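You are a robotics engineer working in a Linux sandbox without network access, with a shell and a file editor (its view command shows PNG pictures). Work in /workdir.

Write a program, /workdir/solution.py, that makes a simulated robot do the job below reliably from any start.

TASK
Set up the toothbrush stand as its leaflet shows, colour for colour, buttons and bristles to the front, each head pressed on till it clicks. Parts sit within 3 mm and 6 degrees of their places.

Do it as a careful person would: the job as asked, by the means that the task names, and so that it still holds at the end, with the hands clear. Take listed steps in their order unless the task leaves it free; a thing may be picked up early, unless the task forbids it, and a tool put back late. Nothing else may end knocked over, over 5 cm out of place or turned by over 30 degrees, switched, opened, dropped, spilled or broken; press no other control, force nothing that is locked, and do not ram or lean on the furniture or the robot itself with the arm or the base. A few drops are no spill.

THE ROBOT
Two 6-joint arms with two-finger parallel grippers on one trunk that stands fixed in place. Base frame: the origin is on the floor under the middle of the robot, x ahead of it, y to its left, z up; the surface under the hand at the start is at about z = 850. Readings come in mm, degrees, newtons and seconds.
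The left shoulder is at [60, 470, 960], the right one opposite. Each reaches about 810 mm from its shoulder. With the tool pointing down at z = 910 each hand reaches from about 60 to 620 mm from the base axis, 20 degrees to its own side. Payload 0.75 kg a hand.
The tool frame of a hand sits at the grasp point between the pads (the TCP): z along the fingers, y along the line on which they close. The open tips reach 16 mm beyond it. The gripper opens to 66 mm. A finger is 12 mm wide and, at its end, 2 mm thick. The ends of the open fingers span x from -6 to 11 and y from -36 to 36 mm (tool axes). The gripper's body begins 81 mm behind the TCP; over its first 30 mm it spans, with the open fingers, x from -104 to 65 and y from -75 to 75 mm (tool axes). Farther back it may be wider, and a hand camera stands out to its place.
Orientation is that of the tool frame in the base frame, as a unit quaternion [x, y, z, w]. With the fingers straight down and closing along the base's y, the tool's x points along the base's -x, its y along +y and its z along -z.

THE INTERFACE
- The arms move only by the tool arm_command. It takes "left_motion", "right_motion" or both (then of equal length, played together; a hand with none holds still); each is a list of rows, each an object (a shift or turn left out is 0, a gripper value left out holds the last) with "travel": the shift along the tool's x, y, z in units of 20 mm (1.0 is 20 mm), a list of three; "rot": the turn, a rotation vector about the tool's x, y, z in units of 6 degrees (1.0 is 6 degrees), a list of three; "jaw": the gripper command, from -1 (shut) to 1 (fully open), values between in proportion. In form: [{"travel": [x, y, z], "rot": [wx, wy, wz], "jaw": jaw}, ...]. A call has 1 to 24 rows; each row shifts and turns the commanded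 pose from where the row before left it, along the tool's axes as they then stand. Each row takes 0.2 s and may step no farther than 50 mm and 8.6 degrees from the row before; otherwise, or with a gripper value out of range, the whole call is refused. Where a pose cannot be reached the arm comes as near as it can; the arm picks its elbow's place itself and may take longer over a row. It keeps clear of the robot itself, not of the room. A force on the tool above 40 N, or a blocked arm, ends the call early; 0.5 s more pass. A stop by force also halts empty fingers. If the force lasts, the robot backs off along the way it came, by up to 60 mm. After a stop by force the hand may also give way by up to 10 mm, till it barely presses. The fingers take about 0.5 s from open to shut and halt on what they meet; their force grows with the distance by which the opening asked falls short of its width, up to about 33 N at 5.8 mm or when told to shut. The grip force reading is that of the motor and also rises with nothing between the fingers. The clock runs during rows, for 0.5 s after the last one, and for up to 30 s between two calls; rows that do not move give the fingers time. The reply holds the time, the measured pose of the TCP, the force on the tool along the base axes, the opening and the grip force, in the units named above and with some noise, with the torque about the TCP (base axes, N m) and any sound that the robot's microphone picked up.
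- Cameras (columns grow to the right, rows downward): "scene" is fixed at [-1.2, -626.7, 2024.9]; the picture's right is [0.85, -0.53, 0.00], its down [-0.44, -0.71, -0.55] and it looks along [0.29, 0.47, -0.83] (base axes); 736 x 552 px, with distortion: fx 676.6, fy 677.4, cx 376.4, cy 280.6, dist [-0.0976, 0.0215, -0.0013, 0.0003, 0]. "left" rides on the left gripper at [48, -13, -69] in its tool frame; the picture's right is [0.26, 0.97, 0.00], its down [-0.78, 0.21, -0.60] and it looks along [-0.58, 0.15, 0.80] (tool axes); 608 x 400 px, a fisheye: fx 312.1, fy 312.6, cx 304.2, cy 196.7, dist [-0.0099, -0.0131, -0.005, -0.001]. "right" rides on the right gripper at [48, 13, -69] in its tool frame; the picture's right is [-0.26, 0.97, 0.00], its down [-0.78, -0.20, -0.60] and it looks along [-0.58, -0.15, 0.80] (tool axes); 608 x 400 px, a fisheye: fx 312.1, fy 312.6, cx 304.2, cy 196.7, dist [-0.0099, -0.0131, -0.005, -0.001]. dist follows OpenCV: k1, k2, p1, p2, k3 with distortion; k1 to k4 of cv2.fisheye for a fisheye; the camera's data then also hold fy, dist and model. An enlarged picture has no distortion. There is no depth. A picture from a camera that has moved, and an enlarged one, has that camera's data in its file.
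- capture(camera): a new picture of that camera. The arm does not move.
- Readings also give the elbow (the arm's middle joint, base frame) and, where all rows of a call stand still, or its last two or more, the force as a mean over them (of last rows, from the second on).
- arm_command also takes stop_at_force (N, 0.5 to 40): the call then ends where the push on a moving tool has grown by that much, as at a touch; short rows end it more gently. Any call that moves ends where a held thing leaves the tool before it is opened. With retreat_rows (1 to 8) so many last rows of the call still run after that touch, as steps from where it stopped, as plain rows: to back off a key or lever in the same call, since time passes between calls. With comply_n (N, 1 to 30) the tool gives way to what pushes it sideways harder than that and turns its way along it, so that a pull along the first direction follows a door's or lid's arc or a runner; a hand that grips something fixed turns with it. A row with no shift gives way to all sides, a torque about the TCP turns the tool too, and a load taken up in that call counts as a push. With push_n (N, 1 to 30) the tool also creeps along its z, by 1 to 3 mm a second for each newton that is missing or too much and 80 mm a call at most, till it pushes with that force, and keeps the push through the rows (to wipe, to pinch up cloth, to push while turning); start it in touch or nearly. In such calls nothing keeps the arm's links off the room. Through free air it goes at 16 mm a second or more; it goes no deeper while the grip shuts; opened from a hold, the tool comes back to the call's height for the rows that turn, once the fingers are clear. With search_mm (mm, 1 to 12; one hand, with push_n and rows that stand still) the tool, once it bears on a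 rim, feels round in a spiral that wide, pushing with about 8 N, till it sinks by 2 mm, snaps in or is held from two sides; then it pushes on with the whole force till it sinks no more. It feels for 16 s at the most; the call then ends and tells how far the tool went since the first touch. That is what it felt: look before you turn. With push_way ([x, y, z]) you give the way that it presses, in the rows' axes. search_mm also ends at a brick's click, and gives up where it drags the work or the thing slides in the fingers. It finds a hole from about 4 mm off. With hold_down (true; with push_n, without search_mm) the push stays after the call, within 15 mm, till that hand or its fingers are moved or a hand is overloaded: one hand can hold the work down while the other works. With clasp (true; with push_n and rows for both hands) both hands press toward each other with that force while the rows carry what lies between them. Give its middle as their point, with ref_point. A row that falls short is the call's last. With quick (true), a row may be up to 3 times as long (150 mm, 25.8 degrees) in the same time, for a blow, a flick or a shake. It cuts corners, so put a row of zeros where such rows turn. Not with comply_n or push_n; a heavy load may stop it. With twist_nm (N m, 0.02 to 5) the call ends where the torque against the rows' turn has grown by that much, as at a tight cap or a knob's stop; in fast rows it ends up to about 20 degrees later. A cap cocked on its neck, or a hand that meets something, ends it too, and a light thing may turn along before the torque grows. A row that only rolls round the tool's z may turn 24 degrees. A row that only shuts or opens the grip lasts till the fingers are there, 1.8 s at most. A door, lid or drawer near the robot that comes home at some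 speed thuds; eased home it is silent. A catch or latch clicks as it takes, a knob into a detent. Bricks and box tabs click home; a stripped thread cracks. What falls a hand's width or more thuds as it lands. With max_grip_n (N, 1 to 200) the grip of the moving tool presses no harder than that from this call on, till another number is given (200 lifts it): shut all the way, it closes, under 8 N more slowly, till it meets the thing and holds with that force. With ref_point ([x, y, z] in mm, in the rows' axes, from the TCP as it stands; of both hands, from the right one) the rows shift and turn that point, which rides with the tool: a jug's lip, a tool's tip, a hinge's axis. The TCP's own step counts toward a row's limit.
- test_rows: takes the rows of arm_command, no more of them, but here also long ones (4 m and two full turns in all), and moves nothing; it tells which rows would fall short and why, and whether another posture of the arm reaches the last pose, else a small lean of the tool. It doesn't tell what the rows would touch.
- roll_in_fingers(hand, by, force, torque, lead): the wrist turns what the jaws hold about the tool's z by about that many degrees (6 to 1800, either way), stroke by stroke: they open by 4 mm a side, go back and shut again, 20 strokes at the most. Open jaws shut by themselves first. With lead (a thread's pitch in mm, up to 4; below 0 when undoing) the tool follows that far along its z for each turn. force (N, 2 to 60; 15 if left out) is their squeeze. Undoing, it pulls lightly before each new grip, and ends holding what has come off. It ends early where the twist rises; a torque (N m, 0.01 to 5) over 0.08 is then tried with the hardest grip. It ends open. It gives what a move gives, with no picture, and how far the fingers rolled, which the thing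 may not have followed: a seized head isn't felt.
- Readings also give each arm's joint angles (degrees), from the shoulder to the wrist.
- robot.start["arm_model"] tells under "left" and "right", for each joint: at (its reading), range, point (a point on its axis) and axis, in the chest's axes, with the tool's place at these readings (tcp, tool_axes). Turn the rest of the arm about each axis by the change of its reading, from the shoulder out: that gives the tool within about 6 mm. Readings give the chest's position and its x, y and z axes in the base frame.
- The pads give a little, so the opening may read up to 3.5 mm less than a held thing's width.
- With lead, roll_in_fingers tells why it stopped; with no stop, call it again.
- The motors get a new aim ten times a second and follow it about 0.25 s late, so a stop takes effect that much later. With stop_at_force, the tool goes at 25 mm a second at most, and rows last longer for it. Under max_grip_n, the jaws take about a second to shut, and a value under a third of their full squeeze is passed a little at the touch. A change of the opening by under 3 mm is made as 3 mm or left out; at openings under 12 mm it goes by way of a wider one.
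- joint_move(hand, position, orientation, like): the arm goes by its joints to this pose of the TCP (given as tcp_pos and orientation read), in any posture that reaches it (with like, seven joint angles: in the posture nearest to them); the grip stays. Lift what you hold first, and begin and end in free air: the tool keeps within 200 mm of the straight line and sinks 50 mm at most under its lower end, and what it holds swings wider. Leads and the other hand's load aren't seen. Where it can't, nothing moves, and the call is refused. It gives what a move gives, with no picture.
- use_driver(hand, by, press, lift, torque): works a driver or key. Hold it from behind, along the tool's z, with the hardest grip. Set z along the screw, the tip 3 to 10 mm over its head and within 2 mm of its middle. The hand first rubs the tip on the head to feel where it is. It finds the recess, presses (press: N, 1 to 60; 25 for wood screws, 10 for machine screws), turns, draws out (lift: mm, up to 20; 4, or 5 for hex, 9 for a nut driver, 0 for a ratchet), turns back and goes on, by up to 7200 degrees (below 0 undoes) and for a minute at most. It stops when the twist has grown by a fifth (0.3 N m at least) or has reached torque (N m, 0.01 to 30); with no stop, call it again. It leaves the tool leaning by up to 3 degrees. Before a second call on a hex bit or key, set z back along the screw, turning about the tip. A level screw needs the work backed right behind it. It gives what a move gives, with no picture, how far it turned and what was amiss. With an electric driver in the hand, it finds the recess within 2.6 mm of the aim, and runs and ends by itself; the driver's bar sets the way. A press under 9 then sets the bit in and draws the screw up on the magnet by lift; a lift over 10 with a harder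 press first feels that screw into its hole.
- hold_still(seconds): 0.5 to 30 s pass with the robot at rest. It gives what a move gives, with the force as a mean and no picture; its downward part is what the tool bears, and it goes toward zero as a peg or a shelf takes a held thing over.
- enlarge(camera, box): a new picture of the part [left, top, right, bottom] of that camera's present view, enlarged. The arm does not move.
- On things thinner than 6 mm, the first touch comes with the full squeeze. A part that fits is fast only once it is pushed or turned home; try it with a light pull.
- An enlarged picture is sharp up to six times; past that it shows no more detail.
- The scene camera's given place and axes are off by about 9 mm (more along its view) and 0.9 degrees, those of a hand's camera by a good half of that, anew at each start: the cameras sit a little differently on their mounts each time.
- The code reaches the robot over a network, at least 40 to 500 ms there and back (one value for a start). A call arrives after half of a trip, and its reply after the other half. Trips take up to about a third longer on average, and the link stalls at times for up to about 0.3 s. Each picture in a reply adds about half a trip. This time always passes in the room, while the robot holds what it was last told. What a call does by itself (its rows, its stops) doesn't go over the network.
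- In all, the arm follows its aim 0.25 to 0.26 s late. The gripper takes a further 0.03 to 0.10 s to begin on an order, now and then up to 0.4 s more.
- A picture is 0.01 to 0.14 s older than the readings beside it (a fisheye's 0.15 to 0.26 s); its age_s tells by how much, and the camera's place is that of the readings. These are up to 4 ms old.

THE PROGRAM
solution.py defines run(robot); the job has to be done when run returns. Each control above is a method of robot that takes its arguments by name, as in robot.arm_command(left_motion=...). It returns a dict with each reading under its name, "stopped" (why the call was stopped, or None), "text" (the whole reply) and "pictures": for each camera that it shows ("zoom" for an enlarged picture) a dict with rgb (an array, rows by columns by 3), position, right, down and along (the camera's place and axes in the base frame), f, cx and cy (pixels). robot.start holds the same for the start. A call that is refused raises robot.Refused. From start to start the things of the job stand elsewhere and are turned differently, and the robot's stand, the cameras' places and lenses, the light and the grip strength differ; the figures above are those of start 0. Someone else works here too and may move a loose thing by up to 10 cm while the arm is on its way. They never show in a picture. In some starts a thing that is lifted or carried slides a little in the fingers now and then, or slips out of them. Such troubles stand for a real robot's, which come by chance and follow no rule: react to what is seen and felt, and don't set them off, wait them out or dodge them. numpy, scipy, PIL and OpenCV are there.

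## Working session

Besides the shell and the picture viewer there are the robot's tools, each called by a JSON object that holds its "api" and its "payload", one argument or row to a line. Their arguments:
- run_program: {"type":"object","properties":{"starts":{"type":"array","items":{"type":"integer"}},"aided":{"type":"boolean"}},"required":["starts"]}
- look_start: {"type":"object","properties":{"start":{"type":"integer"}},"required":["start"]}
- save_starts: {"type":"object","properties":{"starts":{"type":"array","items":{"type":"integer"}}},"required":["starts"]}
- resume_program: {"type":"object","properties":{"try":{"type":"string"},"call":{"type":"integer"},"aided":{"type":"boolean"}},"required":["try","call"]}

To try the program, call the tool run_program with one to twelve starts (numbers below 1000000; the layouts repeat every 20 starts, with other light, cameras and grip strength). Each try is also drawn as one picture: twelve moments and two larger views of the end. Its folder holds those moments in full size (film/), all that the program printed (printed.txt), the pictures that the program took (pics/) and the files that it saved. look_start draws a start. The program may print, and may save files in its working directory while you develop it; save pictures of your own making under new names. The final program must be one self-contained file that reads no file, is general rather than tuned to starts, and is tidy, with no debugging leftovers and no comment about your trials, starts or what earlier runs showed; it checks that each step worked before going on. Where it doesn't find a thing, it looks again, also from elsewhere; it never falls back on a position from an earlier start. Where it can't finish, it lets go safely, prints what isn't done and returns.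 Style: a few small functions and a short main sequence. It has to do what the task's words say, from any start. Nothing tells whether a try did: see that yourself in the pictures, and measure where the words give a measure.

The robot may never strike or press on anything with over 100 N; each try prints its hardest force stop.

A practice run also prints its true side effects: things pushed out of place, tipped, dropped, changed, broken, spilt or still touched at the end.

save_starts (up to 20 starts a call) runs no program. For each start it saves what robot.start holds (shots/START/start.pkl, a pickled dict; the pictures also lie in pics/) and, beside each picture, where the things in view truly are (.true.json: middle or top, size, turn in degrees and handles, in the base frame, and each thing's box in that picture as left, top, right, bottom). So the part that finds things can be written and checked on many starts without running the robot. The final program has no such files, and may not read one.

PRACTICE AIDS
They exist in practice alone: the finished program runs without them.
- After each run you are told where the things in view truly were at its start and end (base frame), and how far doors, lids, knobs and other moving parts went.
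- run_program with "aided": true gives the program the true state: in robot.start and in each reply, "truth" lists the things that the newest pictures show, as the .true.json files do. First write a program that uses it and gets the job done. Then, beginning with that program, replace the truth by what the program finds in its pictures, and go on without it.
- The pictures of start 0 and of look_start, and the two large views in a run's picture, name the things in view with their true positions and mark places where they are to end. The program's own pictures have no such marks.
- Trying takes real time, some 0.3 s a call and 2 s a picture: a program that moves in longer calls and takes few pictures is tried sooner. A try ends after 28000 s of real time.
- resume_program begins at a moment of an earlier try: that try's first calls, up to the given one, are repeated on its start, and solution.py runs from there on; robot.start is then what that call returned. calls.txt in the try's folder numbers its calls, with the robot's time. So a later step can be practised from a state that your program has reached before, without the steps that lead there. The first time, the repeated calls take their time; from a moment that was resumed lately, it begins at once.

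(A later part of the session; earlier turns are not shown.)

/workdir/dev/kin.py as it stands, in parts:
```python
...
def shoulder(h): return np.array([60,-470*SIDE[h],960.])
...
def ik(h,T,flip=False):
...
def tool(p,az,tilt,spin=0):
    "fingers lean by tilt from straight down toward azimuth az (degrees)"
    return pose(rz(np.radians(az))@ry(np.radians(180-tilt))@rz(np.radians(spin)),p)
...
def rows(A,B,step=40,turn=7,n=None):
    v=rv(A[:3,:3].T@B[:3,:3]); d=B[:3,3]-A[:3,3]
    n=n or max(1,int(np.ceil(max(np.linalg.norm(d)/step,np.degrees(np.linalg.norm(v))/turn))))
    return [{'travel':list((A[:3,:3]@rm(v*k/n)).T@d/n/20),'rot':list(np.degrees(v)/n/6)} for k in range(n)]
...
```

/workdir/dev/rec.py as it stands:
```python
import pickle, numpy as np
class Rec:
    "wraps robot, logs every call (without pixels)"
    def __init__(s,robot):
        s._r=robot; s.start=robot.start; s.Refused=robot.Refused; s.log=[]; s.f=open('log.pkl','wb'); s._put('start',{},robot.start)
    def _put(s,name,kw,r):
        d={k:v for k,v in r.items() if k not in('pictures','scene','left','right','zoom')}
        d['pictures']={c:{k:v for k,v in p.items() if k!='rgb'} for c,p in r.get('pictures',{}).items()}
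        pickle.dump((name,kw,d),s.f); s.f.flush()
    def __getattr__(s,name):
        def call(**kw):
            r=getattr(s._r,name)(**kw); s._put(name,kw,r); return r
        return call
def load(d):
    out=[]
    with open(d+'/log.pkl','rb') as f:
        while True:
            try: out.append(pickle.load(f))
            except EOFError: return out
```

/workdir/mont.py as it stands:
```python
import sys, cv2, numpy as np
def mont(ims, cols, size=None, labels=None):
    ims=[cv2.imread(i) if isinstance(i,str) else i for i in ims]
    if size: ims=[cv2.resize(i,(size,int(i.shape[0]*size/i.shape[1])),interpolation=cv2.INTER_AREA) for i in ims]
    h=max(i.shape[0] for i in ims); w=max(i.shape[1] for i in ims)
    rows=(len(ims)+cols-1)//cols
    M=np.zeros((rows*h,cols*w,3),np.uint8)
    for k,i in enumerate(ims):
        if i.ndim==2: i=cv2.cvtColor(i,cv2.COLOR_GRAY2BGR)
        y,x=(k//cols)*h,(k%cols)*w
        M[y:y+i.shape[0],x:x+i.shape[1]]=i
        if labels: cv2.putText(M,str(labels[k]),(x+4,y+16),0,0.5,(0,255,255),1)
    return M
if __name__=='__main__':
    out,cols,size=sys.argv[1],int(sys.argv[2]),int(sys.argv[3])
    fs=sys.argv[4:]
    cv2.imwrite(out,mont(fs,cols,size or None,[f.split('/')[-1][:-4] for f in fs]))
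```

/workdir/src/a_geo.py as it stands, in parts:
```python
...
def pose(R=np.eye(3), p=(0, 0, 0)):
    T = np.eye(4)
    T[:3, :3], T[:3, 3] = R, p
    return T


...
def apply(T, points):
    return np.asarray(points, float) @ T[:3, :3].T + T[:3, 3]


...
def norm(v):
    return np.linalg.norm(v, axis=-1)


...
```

View /workdir/tmp/m1.png

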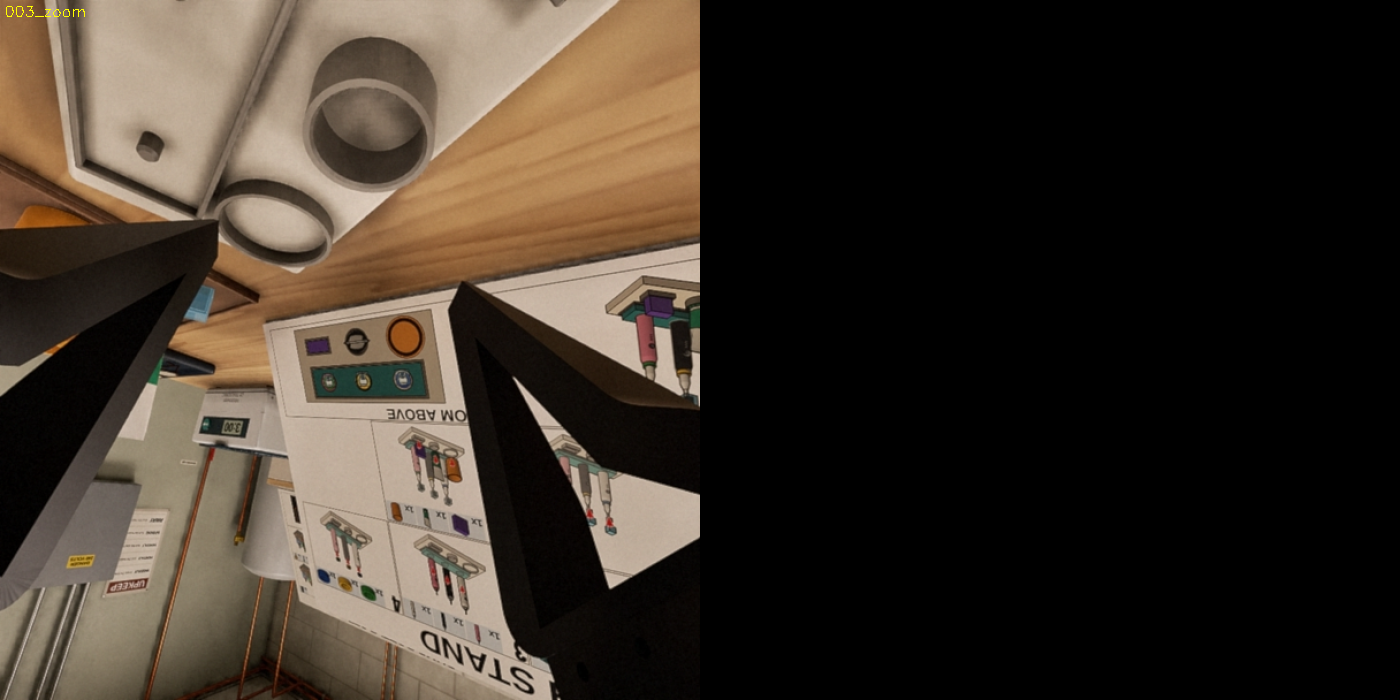

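```bash
cd /workdir; python3 mont.py tmp/m1.png 3 560 runs/011_start4/pics/0{06,08,13}_left.png
```

```text
(no output)
```

View /workdir/tmp/m1.png

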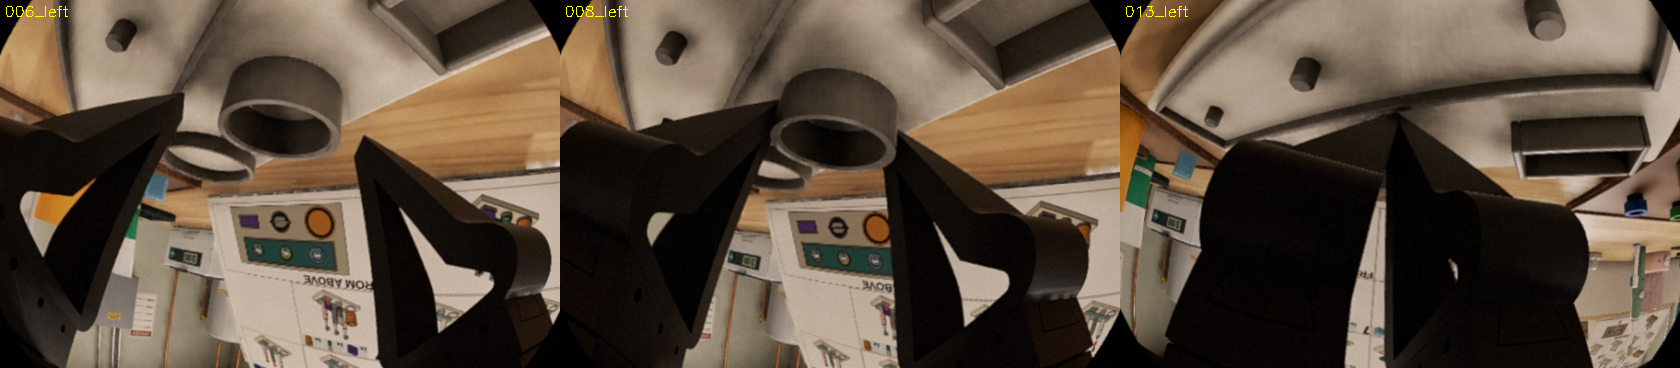

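```bash
cd /workdir; cat > solution.py <<'E'
import sys; sys.path[:0]=['/workdir/dev']
import numpy as np, kin
from rec import Rec
def run(robot):
    robot=Rec(robot); h='left'
    b=[t for t in robot.start['truth'] if 'base' in t['name']][0]
    B=kin.pose(kin.rz(np.radians(b['yaw'])),[*b['centre'][:2],850])
    p=kin.apply(B,[75,-30,22]); az=np.degrees(np.arctan2(p[1]-470,p[0]-60))
    def go(T,jaw=-1,**kw):
        nonlocal C
        R=kin.rows(C,T,step=10); R[0]['jaw']=jaw
        r=robot.arm_command(left_motion=R,**kw); C=T
        print(np.round(r['left_tcp_pos']),r['left_force'],r['left_gripper_width'],r['stopped']); return r
    C=kin.tool(p+[0,0,200],az,15)
    robot.joint_move(hand=h,position=list(C[:3,3]),orientation=list(kin.Rot.from_matrix(C[:3,:3]).as_quat()))
    go(kin.tool(p+[0,0,80],az,15))
    go(kin.tool(p+[0,0,22],az,15)); robot.capture(camera='left')
    for d in ([-30,-8],[-60,-18],[-90,-30],[-120,-50],[-140,-70]): go(kin.tool(p+[*d,22],az,15))
    robot.capture(camera='left')
    go(kin.tool(p+[-125,-60,30],az,15));go(kin.tool(p+[-125,-60,200],az,15))
E
```

```text
(no output)
```

{"api": "run_program", "payload": {
  "starts": [4],
  "aided": true
}}

```text
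start 4: the program ran to its end; ended at 22 s after 12 calls; force stops 0; side effects: none; picture: runs/012_start4/film.png
truly, at the start (base frame, mm): toothbrush stand base middle [444.0, -1.0, 869.0], turned 111.0 degrees; brush holder bar middle [360.0, 281.0, 864.0], turned -89.0 degrees; white toothbrush handle middle [434.0, 273.0, 937.0], turned -64.0 degrees; blue ring middle [512.0, 206.0, 865.0], turned -89.0 degrees; bristle cover middle [397.0, -409.0, 867.0], turned -27.0 degrees; black toothbrush handle middle [436.0, 205.0, 937.0], turned -119.0 degrees; yellow ring middle [509.0, 342.0, 865.0], turned -89.0 degrees; bristle cover middle [545.0, -213.0, 867.0], turned -149.0 degrees; pink toothbrush handle middle [433.0, 341.0, 937.0], turned -79.0 degrees; green ring middle [510.0, 274.0, 865.0], turned -89.0 degrees; bristle cover middle [457.0, -405.0, 867.0], turned -172.0 degrees; rinse cup middle [453.0, -223.0, 895.0], turned -54.0 degrees; mint toothpaste tube middle [568.0, -333.0, 917.0], turned -144.0 degrees; purple floss box middle [496.0, -360.0, 879.0], turned 26.0 degrees; sonic brush head middle [373.0, -231.0, 893.0], turned -107.0 degrees; sonic brush head middle [376.0, -292.0, 893.0], turned -72.0 degrees
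truly, at the end (base frame, mm): toothbrush stand base middle [386.0, -32.0, 869.0], turned 141.0 degrees; brush holder bar middle [360.0, 281.0, 864.0], turned -89.0 degrees; white toothbrush handle middle [434.0, 273.0, 937.0], turned -64.0 degrees; blue ring middle [512.0, 206.0, 865.0], turned -89.0 degrees; bristle cover middle [397.0, -409.0, 867.0], turned -27.0 degrees; black toothbrush handle middle [436.0, 205.0, 937.0], turned -119.0 degrees; yellow ring middle [509.0, 342.0, 865.0], turned -89.0 degrees; bristle cover middle [545.0, -213.0, 867.0], turned -149.0 degrees; pink toothbrush handle middle [433.0, 341.0, 937.0], turned -79.0 degrees; green ring middle [510.0, 274.0, 865.0], turned -89.0 degrees; bristle cover middle [457.0, -405.0, 867.0], turned -172.0 degrees; rinse cup middle [453.0, -223.0, 895.0], turned -54.0 degrees; mint toothpaste tube middle [568.0, -333.0, 917.0], turned -144.0 degrees; purple floss box middle [496.0, -360.0, 879.0], turned 26.0 degrees; sonic brush head middle [373.0, -231.0, 893.0], turned -107.0 degrees; sonic brush head middle [376.0, -292.0, 893.0], turned -72.0 degrees
[443.  81. 939.] [3.9, -3.2, 1.4] 0.0 None
[445.  80. 891.] [0.9, -0.8, 2.8] 0.0 None
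[427.  78. 890.] [8.4, -2.7, 6.4] 0.0 None
[400.  70. 890.] [9.1, -6.4, 4.9] 0.0 None
[384.  66. 890.] [12.4, -1.2, 6.2] 0.0 None
[366.  57. 893.] [9.0, 5.8, 3.9] 0.0 None
[353.  45. 895.] [3.7, 17.8, 15.1] 0.0 None
[346.  38. 896.] [5.7, 7.7, 4.4] 0.0 None
[ 321.   26. 1039.] [-6.4, 11.2, -18.2] 0.0 None
```

View /workdir/runs/012_start4/film.png

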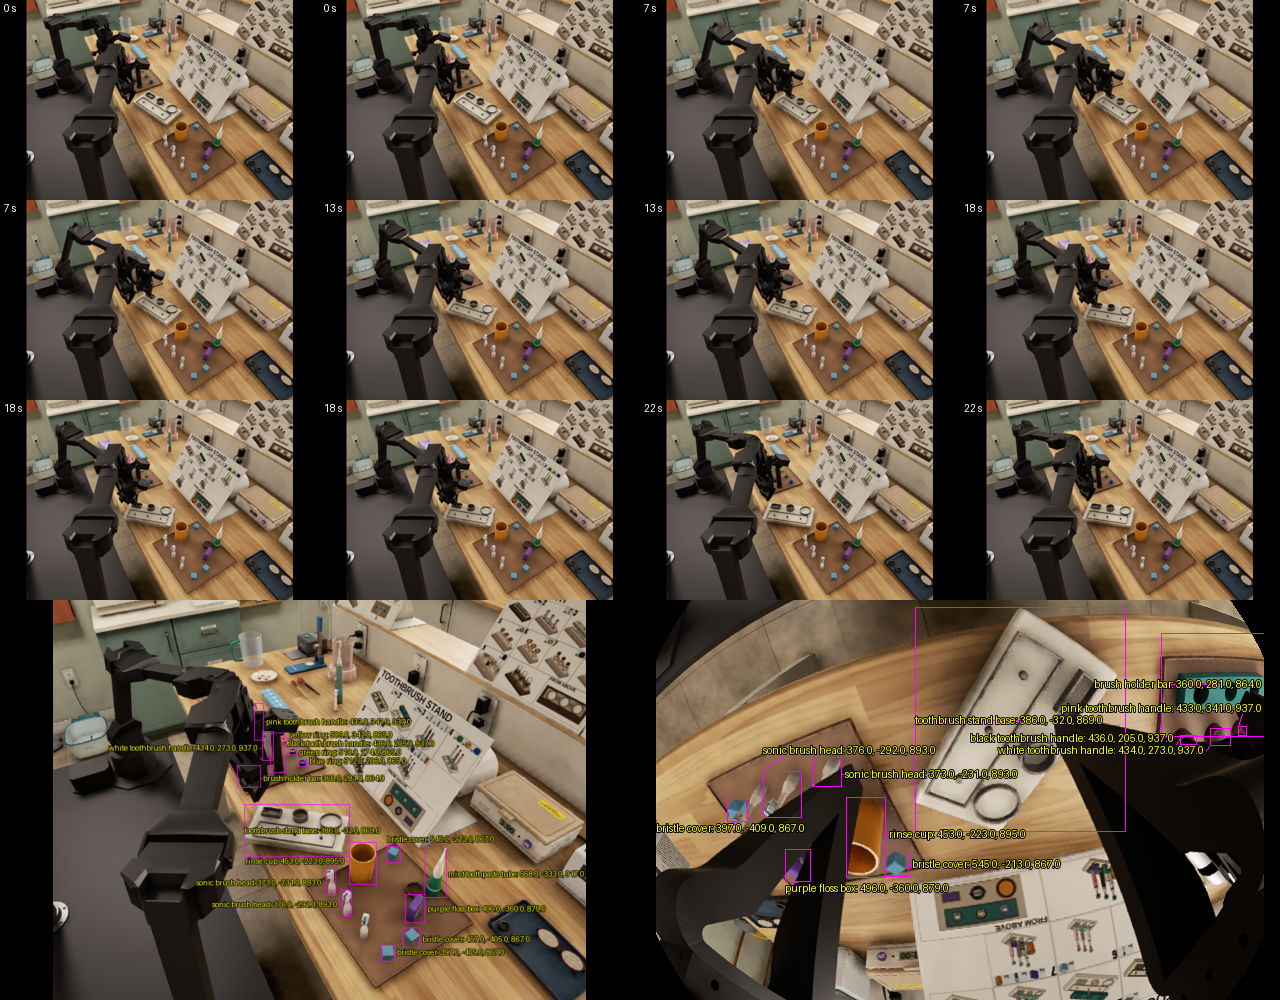

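```bash
cd /workdir
cat > solution.py <<'E'
import sys,pickle; sys.path[:0]=['/workdir/dev']
import numpy as np, kin
def run(robot):
    D=[]
    def go(h,T):
        return robot.joint_move(hand=h,position=list(T[:3,3]),orientation=list(kin.Rot.from_matrix(T[:3,:3]).as_quat()))
    def park(h,s): go(h,kin.tool([250,s*480,1200],0,0))
    park('right',-1)
    for h,s in(('left',1),('right',-1)):
        for x,y,z,az,tilt in((330,430,1200,-10,0),(330,270,1200,0,0),(330,110,1180,-10,0),(330,40,1150,0,5),(400,130,1170,-60,10),(440,330,1180,-90,0)):
            T=kin.tool([x,s*y,z],s*az,tilt)
            try: go(h,T)
            except robot.Refused as e: print(h,x,y,str(e)[:80]); continue
            r=robot.capture(camera=h); p=r.pop('pictures')[h]; r={k:v for k,v in r.items() if k not in(h,'truth')}
            D.append((h,kin.ik(h,T),r,p))
        park(h,s)
    r=robot.capture(camera='scene'); D.append(('scene',None,None,r['pictures']['scene']))
    pickle.dump(D,open('D.pkl','wb'))
E
```

```text
(no output)
```

{"api": "run_program", "payload": {
  "starts": [0,1,2,3,4,5,6,7,8,9],
  "aided": true
}}

```text
start 0: the program ran to its end; ended at 20 s after 24 calls; force stops 0; side effects: none; picture: runs/013_start0/film.png
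truly, at the start (base frame, mm): toothbrush stand base middle [383.0, 60.0, 869.0], turned 175.0 degrees; brush holder bar middle [320.0, 288.0, 864.0], turned -94.0 degrees; white toothbrush handle middle [393.0, 273.0, 937.0], turned -69.0 degrees; bristle cover middle [368.0, -314.0, 867.0], turned 140.0 degrees; black toothbrush handle middle [388.0, 205.0, 937.0], turned -124.0 degrees; yellow ring middle [474.0, 335.0, 865.0], turned -94.0 degrees; bristle cover middle [307.0, -368.0, 867.0], turned 18.0 degrees; pink toothbrush handle middle [398.0, 341.0, 937.0], turned -84.0 degrees; green ring middle [469.0, 267.0, 865.0], turned -94.0 degrees; bristle cover middle [359.0, -384.0, 867.0], turned 116.0 degrees; rinse cup middle [387.0, -232.0, 895.0], turned 12.0 degrees; mint toothpaste tube middle [460.0, -281.0, 917.0], turned -84.0 degrees; purple floss box middle [493.0, -336.0, 879.0], turned 89.0 degrees; sonic brush head middle [296.0, -203.0, 893.0], turned -104.0 degrees; sonic brush head middle [302.0, -264.0, 893.0], turned -69.0 degrees; sonic brush head middle [308.0, -324.0, 893.0], turned -44.0 degrees
truly, at the end (base frame, mm): toothbrush stand base middle [383.0, 60.0, 869.0], turned 175.0 degrees; brush holder bar middle [320.0, 288.0, 864.0], turned -94.0 degrees; white toothbrush handle middle [393.0, 273.0, 937.0], turned -69.0 degrees; blue ring middle [464.0, 200.0, 865.0], turned -94.0 degrees; bristle cover middle [368.0, -314.0, 867.0], turned 140.0 degrees; black toothbrush handle middle [388.0, 205.0, 937.0], turned -124.0 degrees; yellow ring middle [474.0, 335.0, 865.0], turned -94.0 degrees; bristle cover middle [307.0, -368.0, 867.0], turned 18.0 degrees; pink toothbrush handle middle [398.0, 341.0, 937.0], turned -84.0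 degrees; green ring middle [469.0, 267.0, 865.0], turned -94.0 degrees; bristle cover middle [359.0, -384.0, 867.0], turned 116.0 degrees; rinse cup middle [387.0, -232.0, 895.0], turned 12.0 degrees; mint toothpaste tube middle [460.0, -281.0, 917.0], turned -84.0 degrees; purple floss box middle [493.0, -336.0, 879.0], turned 89.0 degrees; sonic brush head middle [296.0, -203.0, 893.0], turned -104.0 degrees; sonic brush head middle [302.0, -264.0, 893.0], turned -69.0 degrees
left 330 110 it found no way there; nothing moved
left 330 40 it found no way there; nothing moved
right 330 110 it found no way there; nothing moved
right 330 40 it found no way there; nothing moved

start 1: the program ran to its end; ended at 23 s after 24 calls; force stops 0; side effects: none; picture: runs/013_start1/film.png
truly, at the start (base frame, mm): toothbrush stand base middle [393.0, -8.0, 869.0], turned 17.0 degrees; brush holder bar middle [316.0, 264.0, 864.0], turned -92.0 degrees; white toothbrush handle middle [389.0, 252.0, 937.0], turned -67.0 degrees; blue ring middle [463.0, 181.0, 865.0], turned -92.0 degrees; bristle cover middle [359.0, -325.0, 867.0], turned -98.0 degrees; black toothbrush handle middle [387.0, 184.0, 937.0], turned -122.0 degrees; yellow ring middle [468.0, 317.0, 865.0], turned -92.0 degrees; bristle cover middle [338.0, -386.0, 867.0], turned 114.0 degrees; pink toothbrush handle middle [392.0, 320.0, 937.0], turned -82.0 degrees; green ring middle [465.0, 249.0, 865.0], turned -92.0 degrees; bristle cover middle [467.0, -428.0, 867.0], turned 16.0 degrees; rinse cup middle [460.0, -237.0, 895.0], turned -92.0 degrees; mint toothpaste tube middle [407.0, -395.0, 917.0], turned 133.0 degrees; purple floss box middle [299.0, -427.0, 879.0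], turned -175.0 degrees; sonic brush head middle [305.0, -224.0, 893.0], turned -112.0 degrees; sonic brush head middle [303.0, -285.0, 893.0], turned -77.0 degrees
truly, at the end (base frame, mm): toothbrush stand base middle [393.0, -8.0, 869.0], turned 17.0 degrees; brush holder bar middle [316.0, 264.0, 864.0], turned -92.0 degrees; white toothbrush handle middle [389.0, 252.0, 937.0], turned -67.0 degrees; blue ring middle [463.0, 181.0, 865.0], turned -92.0 degrees; bristle cover middle [359.0, -325.0, 867.0], turned -98.0 degrees; black toothbrush handle middle [387.0, 184.0, 937.0], turned -122.0 degrees; yellow ring middle [468.0, 317.0, 865.0], turned -92.0 degrees; bristle cover middle [338.0, -386.0, 867.0], turned 114.0 degrees; pink toothbrush handle middle [392.0, 320.0, 937.0], turned -82.0 degrees; green ring middle [465.0, 249.0, 865.0], turned -92.0 degrees; bristle cover middle [467.0, -428.0, 867.0], turned 16.0 degrees; rinse cup middle [460.0, -237.0, 895.0], turned -92.0 degrees; mint toothpaste tube middle [407.0, -395.0, 917.0], turned 133.0 degrees; purple floss box middle [299.0, -427.0, 879.0], turned -175.0 degrees; sonic brush head middle [305.0, -224.0, 893.0], turned -112.0 degrees; sonic brush head middle [303.0, -285.0, 893.0], turned -77.0 degrees
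left 330 110 it found no way there; nothing moved
left 330 40 it found no way there; nothing moved
right 330 110 it found no way there; nothing moved
right 330 40 it found no way there; nothing moved

start 2: the program ran to its end; ended at 23 s after 24 calls; force stops 0; side effects: none; picture: runs/013_start2/film.png
truly, at the start (base frame, mm): toothbrush stand base middle [453.0, 38.0, 869.0], turned -6.0 degrees; brush holder bar middle [411.0, 382.0, 864.0], turned -85.0 degrees; white toothbrush handle middle [485.0, 378.0, 937.0], turned -60.0 degrees; blue ring middle [566.0, 316.0, 865.0], turned -85.0 degrees; bristle cover middle [580.0, -297.0, 867.0], turned 93.0 degrees; black toothbrush handle middle [491.0, 310.0, 937.0], turned -115.0 degrees; yellow ring middle [555.0, 452.0, 865.0], turned -85.0 degrees; bristle cover middle [464.0, -152.0, 867.0], turned 105.0 degrees; pink toothbrush handle middle [480.0, 446.0, 937.0], turned -75.0 degrees; green ring middle [561.0, 384.0, 865.0], turned -85.0 degrees; bristle cover middle [451.0, -313.0, 867.0], turned -64.0 degrees; rinse cup middle [532.0, -104.0, 895.0], turned -30.0 degrees; mint toothpaste tube middle [506.0, -205.0, 917.0], turned -158.0 degrees; purple floss box middle [520.0, -263.0, 879.0], turned -102.0 degrees; sonic brush head middle [414.0, -118.0, 893.0], turned -104.0 degrees; sonic brush head middle [420.0, -179.0, 893.0], turned -69.0 degrees
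truly, at the end (base frame, mm): toothbrush stand base middle [453.0, 38.0, 869.0], turned -6.0 degrees; brush holder bar middle [411.0, 382.0, 864.0], turned -85.0 degrees; white toothbrush handle middle [485.0, 378.0, 937.0], turned -60.0 degrees; blue ring middle [566.0, 316.0, 865.0], turned -85.0 degrees; bristle cover middle [580.0, -297.0, 867.0], turned 93.0 degrees; black toothbrush handle middle [491.0, 310.0, 937.0], turned -115.0 degrees; yellow ring middle [555.0, 452.0, 865.0], turned -85.0 degrees; bristle cover middle [464.0, -152.0, 867.0], turned 105.0 degrees; pink toothbrush handle middle [480.0, 446.0, 937.0], turned -75.0 degrees; green ring middle [561.0, 384.0, 865.0], turned -85.0 degrees; bristle cover middle [451.0, -313.0, 867.0], turned -64.0 degrees; rinse cup middle [532.0, -104.0, 895.0], turned -30.0 degrees; mint toothpaste tube middle [506.0, -205.0, 917.0], turned -158.0 degrees; sonic brush head middle [414.0, -118.0, 893.0], turned -104.0 degrees; sonic brush head middle [420.0, -179.0, 893.0], turned -69.0 degrees; sonic brush head middle [426.0, -239.0, 893.0], turned -44.0 degrees
left 330 110 it found no way there; nothing moved
left 330 40 it found no way there; nothing moved
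right 330 110 it found no way there; nothing moved
right 330 40 it found no way there; nothing moved

start 3: the program ran to its end; ended at 21 s after 24 calls; force stops 0; side effects: none; picture: runs/013_start3/film.png
truly, at the start (base frame, mm): toothbrush stand base middle [438.0, -42.0, 869.0], turned 163.0 degrees; brush holder bar middle [360.0, 235.0, 864.0], turned -92.0 degrees; white toothbrush handle middle [434.0, 223.0, 937.0], turned -67.0 degrees; blue ring middle [508.0, 153.0, 865.0], turned -92.0 degrees; bristle cover middle [438.0, -272.0, 867.0], turned -90.0 degrees; black toothbrush handle middle [432.0, 155.0, 937.0], turned -122.0 degrees; yellow ring middle [512.0, 289.0, 865.0], turned -92.0 degrees; bristle cover middle [411.0, -341.0, 867.0], turned 35.0 degrees; pink toothbrush handle middle [436.0, 291.0, 937.0], turned -82.0 degrees; green ring middle [510.0, 221.0, 865.0], turned -92.0 degrees; bristle cover middle [353.0, -452.0, 867.0], turned 140.0 degrees; rinse cup middle [515.0, -288.0, 895.0], turned -49.0 degrees; mint toothpaste tube middle [522.0, -365.0, 917.0], turned -90.0 degrees; purple floss box middle [446.0, -461.0, 879.0], turned -76.0 degrees; sonic brush head middle [366.0, -271.0, 893.0], turned -110.0 degrees; sonic brush head middle [366.0, -332.0, 893.0], turned -75.0 degrees
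truly, at the end (base frame, mm): toothbrush stand base middle [438.0, -42.0, 869.0], turned 163.0 degrees; brush holder bar middle [360.0, 235.0, 864.0], turned -92.0 degrees; white toothbrush handle middle [434.0, 223.0, 937.0], turned -67.0 degrees; blue ring middle [508.0, 153.0, 865.0], turned -92.0 degrees; bristle cover middle [438.0, -272.0, 867.0], turned -90.0 degrees; black toothbrush handle middle [432.0, 155.0, 937.0], turned -122.0 degrees; yellow ring middle [512.0, 289.0, 865.0], turned -92.0 degrees; bristle cover middle [411.0, -341.0, 867.0], turned 35.0 degrees; pink toothbrush handle middle [436.0, 291.0, 937.0], turned -82.0 degrees; green ring middle [510.0, 221.0, 865.0], turned -92.0 degrees; bristle cover middle [353.0, -452.0, 867.0], turned 140.0 degrees; rinse cup middle [515.0, -288.0, 895.0], turned -49.0 degrees; mint toothpaste tube middle [522.0, -365.0, 917.0], turned -90.0 degrees; purple floss box middle [446.0, -461.0, 879.0], turned -76.0 degrees; sonic brush head middle [366.0, -271.0, 893.0], turned -110.0 degrees; sonic brush head middle [366.0, -332.0, 893.0], turned -75.0 degrees
left 330 110 it found no way there; nothing moved
left 330 40 it found no way there; nothing moved
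right 330 110 it found no way there; nothing moved
right 330 40 it found no way there; nothing moved

start 4: the program ran to its end; ended at 28 s after 24 calls; force stops 0; side effects: none; picture: runs/013_start4/film.png
truly, at the start (base frame, mm): toothbrush stand base middle [444.0, -1.0, 869.0], turned 111.0 degrees; brush holder bar middle [360.0, 281.0, 864.0], turned -89.0 degrees; white toothbrush handle middle [434.0, 273.0, 937.0], turned -64.0 degrees; blue ring middle [512.0, 206.0, 865.0], turned -89.0 degrees; bristle cover middle [397.0, -409.0, 867.0], turned -27.0 degrees; black toothbrush handle middle [436.0, 205.0, 937.0], turned -119.0 degrees; yellow ring middle [509.0, 342.0, 865.0], turned -89.0 degrees; bristle cover middle [545.0, -213.0, 867.0], turned -149.0 degrees; pink toothbrush handle middle [433.0, 341.0, 937.0], turned -79.0 degrees; green ring middle [510.0, 274.0, 865.0], turned -89.0 degrees; bristle cover middle [457.0, -405.0, 867.0], turned -172.0 degrees; rinse cup middle [453.0, -223.0, 895.0], turned -54.0 degrees; mint toothpaste tube middle [568.0, -333.0, 917.0], turned -144.0 degrees; purple floss box middle [496.0, -360.0, 879.0], turned 26.0 degrees; sonic brush head middle [373.0, -231.0, 893.0], turned -107.0 degrees; sonic brush head middle [376.0, -292.0, 893.0], turned -72.0 degrees
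truly, at the end (base frame, mm): toothbrush stand base middle [444.0, -1.0, 869.0], turned 111.0 degrees; brush holder bar middle [360.0, 281.0, 864.0], turned -89.0 degrees; white toothbrush handle middle [434.0, 273.0, 937.0], turned -64.0 degrees; blue ring middle [512.0, 206.0, 865.0], turned -89.0 degrees; bristle cover middle [397.0, -409.0, 867.0], turned -27.0 degrees; black toothbrush handle middle [436.0, 205.0, 937.0], turned -119.0 degrees; yellow ring middle [509.0, 342.0, 865.0], turned -89.0 degrees; bristle cover middle [545.0, -213.0, 867.0], turned -149.0 degrees; pink toothbrush handle middle [433.0, 341.0, 937.0], turned -79.0 degrees; green ring middle [510.0, 274.0, 865.0], turned -89.0 degrees; bristle cover middle [457.0, -405.0, 867.0], turned -172.0 degrees; rinse cup middle [453.0, -223.0, 895.0], turned -54.0 degrees; mint toothpaste tube middle [568.0, -333.0, 917.0], turned -144.0 degrees; purple floss box middle [496.0, -360.0, 879.0], turned 26.0 degrees; sonic brush head middle [373.0, -231.0, 893.0], turned -107.0 degrees; sonic brush head middle [376.0, -292.0, 893.0], turned -72.0 degrees
left 330 110 it found no way there; nothing moved
left 330 40 it found no way there; nothing moved
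right 330 110 it found no way there; nothing moved
right 330 40 it found no way there; nothing moved

start 5: the program ran to its end; ended at 20 s after 24 calls; force stops 0; side effects: none; picture: runs/013_start5/film.png
truly, at the start (base frame, mm): toothbrush stand base middle [387.0, 44.0, 869.0], turned 59.0 degrees; brush holder bar middle [317.0, 349.0, 864.0], turned -96.0 degrees; white toothbrush handle middle [389.0, 331.0, 937.0], turned -71.0 degrees; blue ring middle [457.0, 255.0, 865.0], turned -96.0 degrees; bristle cover middle [406.0, -183.0, 867.0], turned -99.0 degrees; black toothbrush handle middle [382.0, 263.0, 937.0], turned -126.0 degrees; yellow ring middle [472.0, 390.0, 865.0], turned -96.0 degrees; bristle cover middle [429.0, -290.0, 867.0], turned -40.0 degrees; pink toothbrush handle middle [396.0, 399.0, 937.0], turned -86.0 degrees; green ring middle [465.0, 323.0, 865.0], turned -96.0 degrees; bristle cover middle [362.0, -355.0, 867.0], turned -59.0 degrees; rinse cup middle [507.0, -186.0, 895.0], turned 79.0 degrees; mint toothpaste tube middle [473.0, -289.0, 917.0], turned -99.0 degrees; purple floss box middle [448.0, -397.0, 879.0], turned -13.0 degrees; sonic brush head middle [335.0, -171.0, 893.0], turned -119.0 degrees; sonic brush head middle [325.0, -231.0, 893.0], turned -84.0 degrees
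truly, at the end (base frame, mm): toothbrush stand base middle [387.0, 44.0, 869.0], turned 59.0 degrees; brush holder bar middle [317.0, 349.0, 864.0], turned -96.0 degrees; white toothbrush handle middle [389.0, 331.0, 937.0], turned -71.0 degrees; blue ring middle [457.0, 255.0, 865.0], turned -96.0 degrees; bristle cover middle [406.0, -183.0, 867.0], turned -99.0 degrees; black toothbrush handle middle [382.0, 263.0, 937.0], turned -126.0 degrees; yellow ring middle [472.0, 390.0, 865.0], turned -96.0 degrees; bristle cover middle [429.0, -290.0, 867.0], turned -40.0 degrees; pink toothbrush handle middle [396.0, 399.0, 937.0], turned -86.0 degrees; green ring middle [465.0, 323.0, 865.0], turned -96.0 degrees; bristle cover middle [362.0, -355.0, 867.0], turned -59.0 degrees; rinse cup middle [507.0, -186.0, 895.0], turned 79.0 degrees; mint toothpaste tube middle [473.0, -289.0, 917.0], turned -99.0 degrees; purple floss box middle [448.0, -397.0, 879.0], turned -13.0 degrees; sonic brush head middle [335.0, -171.0, 893.0], turned -119.0 degrees; sonic brush head middle [325.0, -231.0, 893.0], turned -84.0 degrees
left 330 110 it found no way there; nothing moved
left 330 40 it found no way there; nothing moved
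right 330 110 it found no way there; nothing moved
right 330 40 it found no way there; nothing moved

start 6: the program ran to its end; ended at 19 s after 24 calls; force stops 0; side effects: none; picture: runs/013_start6/film.png
truly, at the start (base frame, mm): toothbrush stand base middle [446.0, 58.0, 869.0], turned -180.0 degrees; brush holder bar middle [369.0, 292.0, 864.0], turned -88.0 degrees; white toothbrush handle middle [443.0, 285.0, 937.0], turned -63.0 degrees; blue ring middle [522.0, 220.0, 865.0], turned -88.0 degrees; bristle cover middle [537.0, -354.0, 867.0], turned -105.0 degrees; black toothbrush handle middle [446.0, 217.0, 937.0], turned -118.0 degrees; yellow ring middle [516.0, 356.0, 865.0], turned -88.0 degrees; bristle cover middle [412.0, -226.0, 867.0], turned 27.0 degrees; pink toothbrush handle middle [440.0, 353.0, 937.0], turned -78.0 degrees; green ring middle [519.0, 288.0, 865.0], turned -88.0 degrees; bristle cover middle [439.0, -397.0, 867.0], turned -17.0 degrees; rinse cup middle [502.0, -217.0, 895.0], turned -85.0 degrees; mint toothpaste tube middle [510.0, -302.0, 917.0], turned -85.0 degrees; purple floss box middle [483.0, -363.0, 879.0], turned -49.0 degrees; sonic brush head middle [346.0, -224.0, 893.0], turned -105.0 degrees; sonic brush head middle [352.0, -284.0, 893.0], turned -70.0 degrees
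truly, at the end (base frame, mm): toothbrush stand base middle [446.0, 58.0, 869.0], turned -180.0 degrees; brush holder bar middle [369.0, 292.0, 864.0], turned -88.0 degrees; white toothbrush handle middle [443.0, 285.0, 937.0], turned -63.0 degrees; blue ring middle [522.0, 220.0, 865.0], turned -88.0 degrees; bristle cover middle [537.0, -354.0, 867.0], turned -105.0 degrees; black toothbrush handle middle [446.0, 217.0, 937.0], turned -118.0 degrees; yellow ring middle [516.0, 356.0, 865.0], turned -88.0 degrees; bristle cover middle [412.0, -226.0, 867.0], turned 27.0 degrees; pink toothbrush handle middle [440.0, 353.0, 937.0], turned -78.0 degrees; green ring middle [519.0, 288.0, 865.0], turned -88.0 degrees; bristle cover middle [439.0, -397.0, 867.0], turned -17.0 degrees; rinse cup middle [502.0, -217.0, 895.0], turned -85.0 degrees; mint toothpaste tube middle [510.0, -302.0, 917.0], turned -85.0 degrees; purple floss box middle [483.0, -363.0, 879.0], turned -49.0 degrees; sonic brush head middle [346.0, -224.0, 893.0], turned -105.0 degrees; sonic brush head middle [352.0, -284.0, 893.0], turned -70.0 degrees
left 330 110 it found no way there; nothing moved
left 330 40 it found no way there; nothing moved
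right 330 110 it found no way there; nothing moved
right 330 40 it found no way there; nothing moved

start 7: the program ran to its end; ended at 18 s after 24 calls; force stops 0; side effects: none; picture: runs/013_start7/film.png
truly, at the start (base frame, mm): toothbrush stand base middle [496.0, -10.0, 869.0], turned -143.0 degrees; brush holder bar middle [416.0, 268.0, 864.0], turned -94.0 degrees; white toothbrush handle middle [489.0, 253.0, 937.0], turned -69.0 degrees; blue ring middle [560.0, 181.0, 865.0], turned -94.0 degrees; bristle cover middle [471.0, -374.0, 867.0], turned -75.0 degrees; black toothbrush handle middle [484.0, 185.0, 937.0], turned -124.0 degrees; yellow ring middle [569.0, 316.0, 865.0], turned -94.0 degrees; bristle cover middle [408.0, -376.0, 867.0], turned 51.0 degrees; pink toothbrush handle middle [493.0, 321.0, 937.0], turned -84.0 degrees; green ring middle [565.0, 248.0, 865.0], turned -94.0 degrees; bristle cover middle [498.0, -281.0, 867.0], turned -41.0 degrees; rinse cup middle [584.0, -221.0, 895.0], turned -137.0 degrees; mint toothpaste tube middle [566.0, -314.0, 917.0], turned -95.0 degrees; purple floss box middle [472.0, -197.0, 879.0], turned -164.0 degrees; sonic brush head middle [420.0, -207.0, 893.0], turned -115.0 degrees; sonic brush head middle [414.0, -268.0, 893.0], turned -80.0 degrees
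truly, at the end (base frame, mm): toothbrush stand base middle [496.0, -10.0, 869.0], turned -143.0 degrees; brush holder bar middle [416.0, 268.0, 864.0], turned -94.0 degrees; white toothbrush handle middle [489.0, 253.0, 937.0], turned -69.0 degrees; blue ring middle [560.0, 181.0, 865.0], turned -94.0 degrees; bristle cover middle [471.0, -374.0, 867.0], turned -75.0 degrees; black toothbrush handle middle [484.0, 185.0, 937.0], turned -124.0 degrees; yellow ring middle [569.0, 316.0, 865.0], turned -94.0 degrees; bristle cover middle [408.0, -376.0, 867.0], turned 51.0 degrees; pink toothbrush handle middle [493.0, 321.0, 937.0], turned -84.0 degrees; green ring middle [565.0, 248.0, 865.0], turned -94.0 degrees; bristle cover middle [498.0, -281.0, 867.0], turned -41.0 degrees; rinse cup middle [584.0, -221.0, 895.0], turned -137.0 degrees; mint toothpaste tube middle [566.0, -314.0, 917.0], turned -95.0 degrees; purple floss box middle [472.0, -197.0, 879.0], turned -164.0 degrees; sonic brush head middle [420.0, -207.0, 893.0], turned -115.0 degrees; sonic brush head middle [414.0, -268.0, 893.0], turned -80.0 degrees
left 330 110 it found no way there; nothing moved
left 330 40 it found no way there; nothing moved
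right 330 110 it found no way there; nothing moved
right 330 40 it found no way there; nothing moved

start 8: the program ran to its end; ended at 20 s after 24 calls; force stops 0; side effects: none; picture: runs/013_start8/film.png
truly, at the start (base frame, mm): toothbrush stand base middle [456.0, -4.0, 869.0], turned 15.0 degrees; brush holder bar middle [367.0, 306.0, 864.0], turned -89.0 degrees; white toothbrush handle middle [441.0, 297.0, 937.0], turned -64.0 degrees; blue ring middle [519.0, 230.0, 865.0], turned -89.0 degrees; bristle cover middle [431.0, -213.0, 867.0], turned -69.0 degrees; black toothbrush handle middle [443.0, 229.0, 937.0], turned -119.0 degrees; bristle cover middle [409.0, -257.0, 867.0], turned -177.0 degrees; pink toothbrush handle middle [440.0, 365.0, 937.0], turned -79.0 degrees; green ring middle [517.0, 298.0, 865.0], turned -89.0 degrees; bristle cover middle [458.0, -307.0, 867.0], turned 120.0 degrees; rinse cup middle [535.0, -152.0, 895.0], turned 171.0 degrees; mint toothpaste tube middle [519.0, -254.0, 917.0], turned -86.0 degrees; purple floss box middle [539.0, -315.0, 879.0], turned 4.0 degrees; sonic brush head middle [358.0, -171.0, 893.0], turned -106.0 degrees; sonic brush head middle [362.0, -232.0, 893.0], turned -71.0 degrees; sonic brush head middle [366.0, -292.0, 893.0], turned -46.0 degrees
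truly, at the end (base frame, mm): toothbrush stand base middle [456.0, -4.0, 869.0], turned 15.0 degrees; brush holder bar middle [367.0, 306.0, 864.0], turned -89.0 degrees; white toothbrush handle middle [441.0, 297.0, 937.0], turned -64.0 degrees; blue ring middle [519.0, 230.0, 865.0], turned -89.0 degrees; bristle cover middle [431.0, -213.0, 867.0], turned -69.0 degrees; black toothbrush handle middle [443.0, 229.0, 937.0], turned -119.0 degrees; yellow ring middle [516.0, 366.0, 865.0], turned -89.0 degrees; bristle cover middle [409.0, -257.0, 867.0], turned -177.0 degrees; pink toothbrush handle middle [440.0, 365.0, 937.0], turned -79.0 degrees; green ring middle [517.0, 298.0, 865.0], turned -89.0 degrees; bristle cover middle [458.0, -307.0, 867.0], turned 120.0 degrees; rinse cup middle [535.0, -152.0, 895.0], turned 171.0 degrees; mint toothpaste tube middle [519.0, -254.0, 917.0], turned -86.0 degrees; purple floss box middle [539.0, -315.0, 879.0], turned 4.0 degrees; sonic brush head middle [358.0, -171.0, 893.0], turned -106.0 degrees; sonic brush head middle [362.0, -232.0, 893.0], turned -71.0 degrees
left 330 110 it found no way there; nothing moved
left 330 40 it found no way there; nothing moved
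right 330 110 it found no way there; nothing moved
right 330 40 it found no way there; nothing moved

start 9: the program ran to its end; ended at 19 s after 24 calls; force stops 0; side effects: none; picture: runs/013_start9/film.png
truly, at the start (base frame, mm): toothbrush stand base middle [451.0, 47.0, 869.0], turned 171.0 degrees; brush holder bar middle [357.0, 309.0, 864.0], turned -88.0 degrees; white toothbrush handle middle [431.0, 302.0, 937.0], turned -63.0 degrees; blue ring middle [510.0, 237.0, 865.0], turned -88.0 degrees; bristle cover middle [538.0, -353.0, 867.0], turned -95.0 degrees; black toothbrush handle middle [434.0, 234.0, 937.0], turned -118.0 degrees; yellow ring middle [504.0, 373.0, 865.0], turned -88.0 degrees; bristle cover middle [425.0, -368.0, 867.0], turned -154.0 degrees; pink toothbrush handle middle [428.0, 370.0, 937.0], turned -78.0 degrees; green ring middle [507.0, 305.0, 865.0], turned -88.0 degrees; bristle cover middle [482.0, -284.0, 867.0], turned 2.0 degrees; rinse cup middle [522.0, -180.0, 895.0], turned -90.0 degrees; mint toothpaste tube middle [522.0, -265.0, 917.0], turned -90.0 degrees; purple floss box middle [376.0, -359.0, 879.0], turned 172.0 degrees; sonic brush head middle [366.0, -171.0, 893.0], turned -110.0 degrees; sonic brush head middle [366.0, -232.0, 893.0], turned -75.0 degrees
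truly, at the end (base frame, mm): toothbrush stand base middle [451.0, 47.0, 869.0], turned 171.0 degrees; brush holder bar middle [357.0, 309.0, 864.0], turned -88.0 degrees; white toothbrush handle middle [431.0, 302.0, 937.0], turned -63.0 degrees; blue ring middle [510.0, 237.0, 865.0], turned -88.0 degrees; bristle cover middle [538.0, -353.0, 867.0], turned -95.0 degrees; black toothbrush handle middle [434.0, 234.0, 937.0], turned -118.0 degrees; yellow ring middle [504.0, 373.0, 865.0], turned -88.0 degrees; bristle cover middle [425.0, -368.0, 867.0], turned -154.0 degrees; pink toothbrush handle middle [428.0, 370.0, 937.0], turned -78.0 degrees; green ring middle [507.0, 305.0, 865.0], turned -88.0 degrees; bristle cover middle [482.0, -284.0, 867.0], turned 2.0 degrees; rinse cup middle [522.0, -180.0, 895.0], turned -90.0 degrees; mint toothpaste tube middle [522.0, -265.0, 917.0], turned -90.0 degrees; purple floss box middle [376.0, -359.0, 879.0], turned 172.0 degrees; sonic brush head middle [366.0, -171.0, 893.0], turned -110.0 degrees; sonic brush head middle [366.0, -232.0, 893.0], turned -75.0 degrees
left 330 110 it found no way there; nothing moved
left 330 40 it found no way there; nothing moved
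right 330 110 it found no way there; nothing moved
right 330 40 it found no way there; nothing moved
```

```bash
cd /workdir; sed -i 's/(330,110,1180,-10,0),(330,40,1150,0,5)/(340,130,1150,-25,15),(350,40,1120,-30,25)/' solution.py; python3 - <<'E'
import sys; sys.path[:0]=['/workdir/dev']
import kin,numpy as np
for x,y,z,az,t in((340,130,1150,-25,15),(350,40,1120,-30,25)):
    T=kin.tool([x,y,z],az,t); print(np.linalg.norm(T[:3,3]-199.8*T[:3,2]-kin.shoulder('left')), np.degrees(kin.ik('left',T)).round())
E
```

```text
549.7730685315527 [-54.  10.  61.   7.  96. -27.]
560.1281814271415 [-61.  19.  56.  13.  83. -30.]
```

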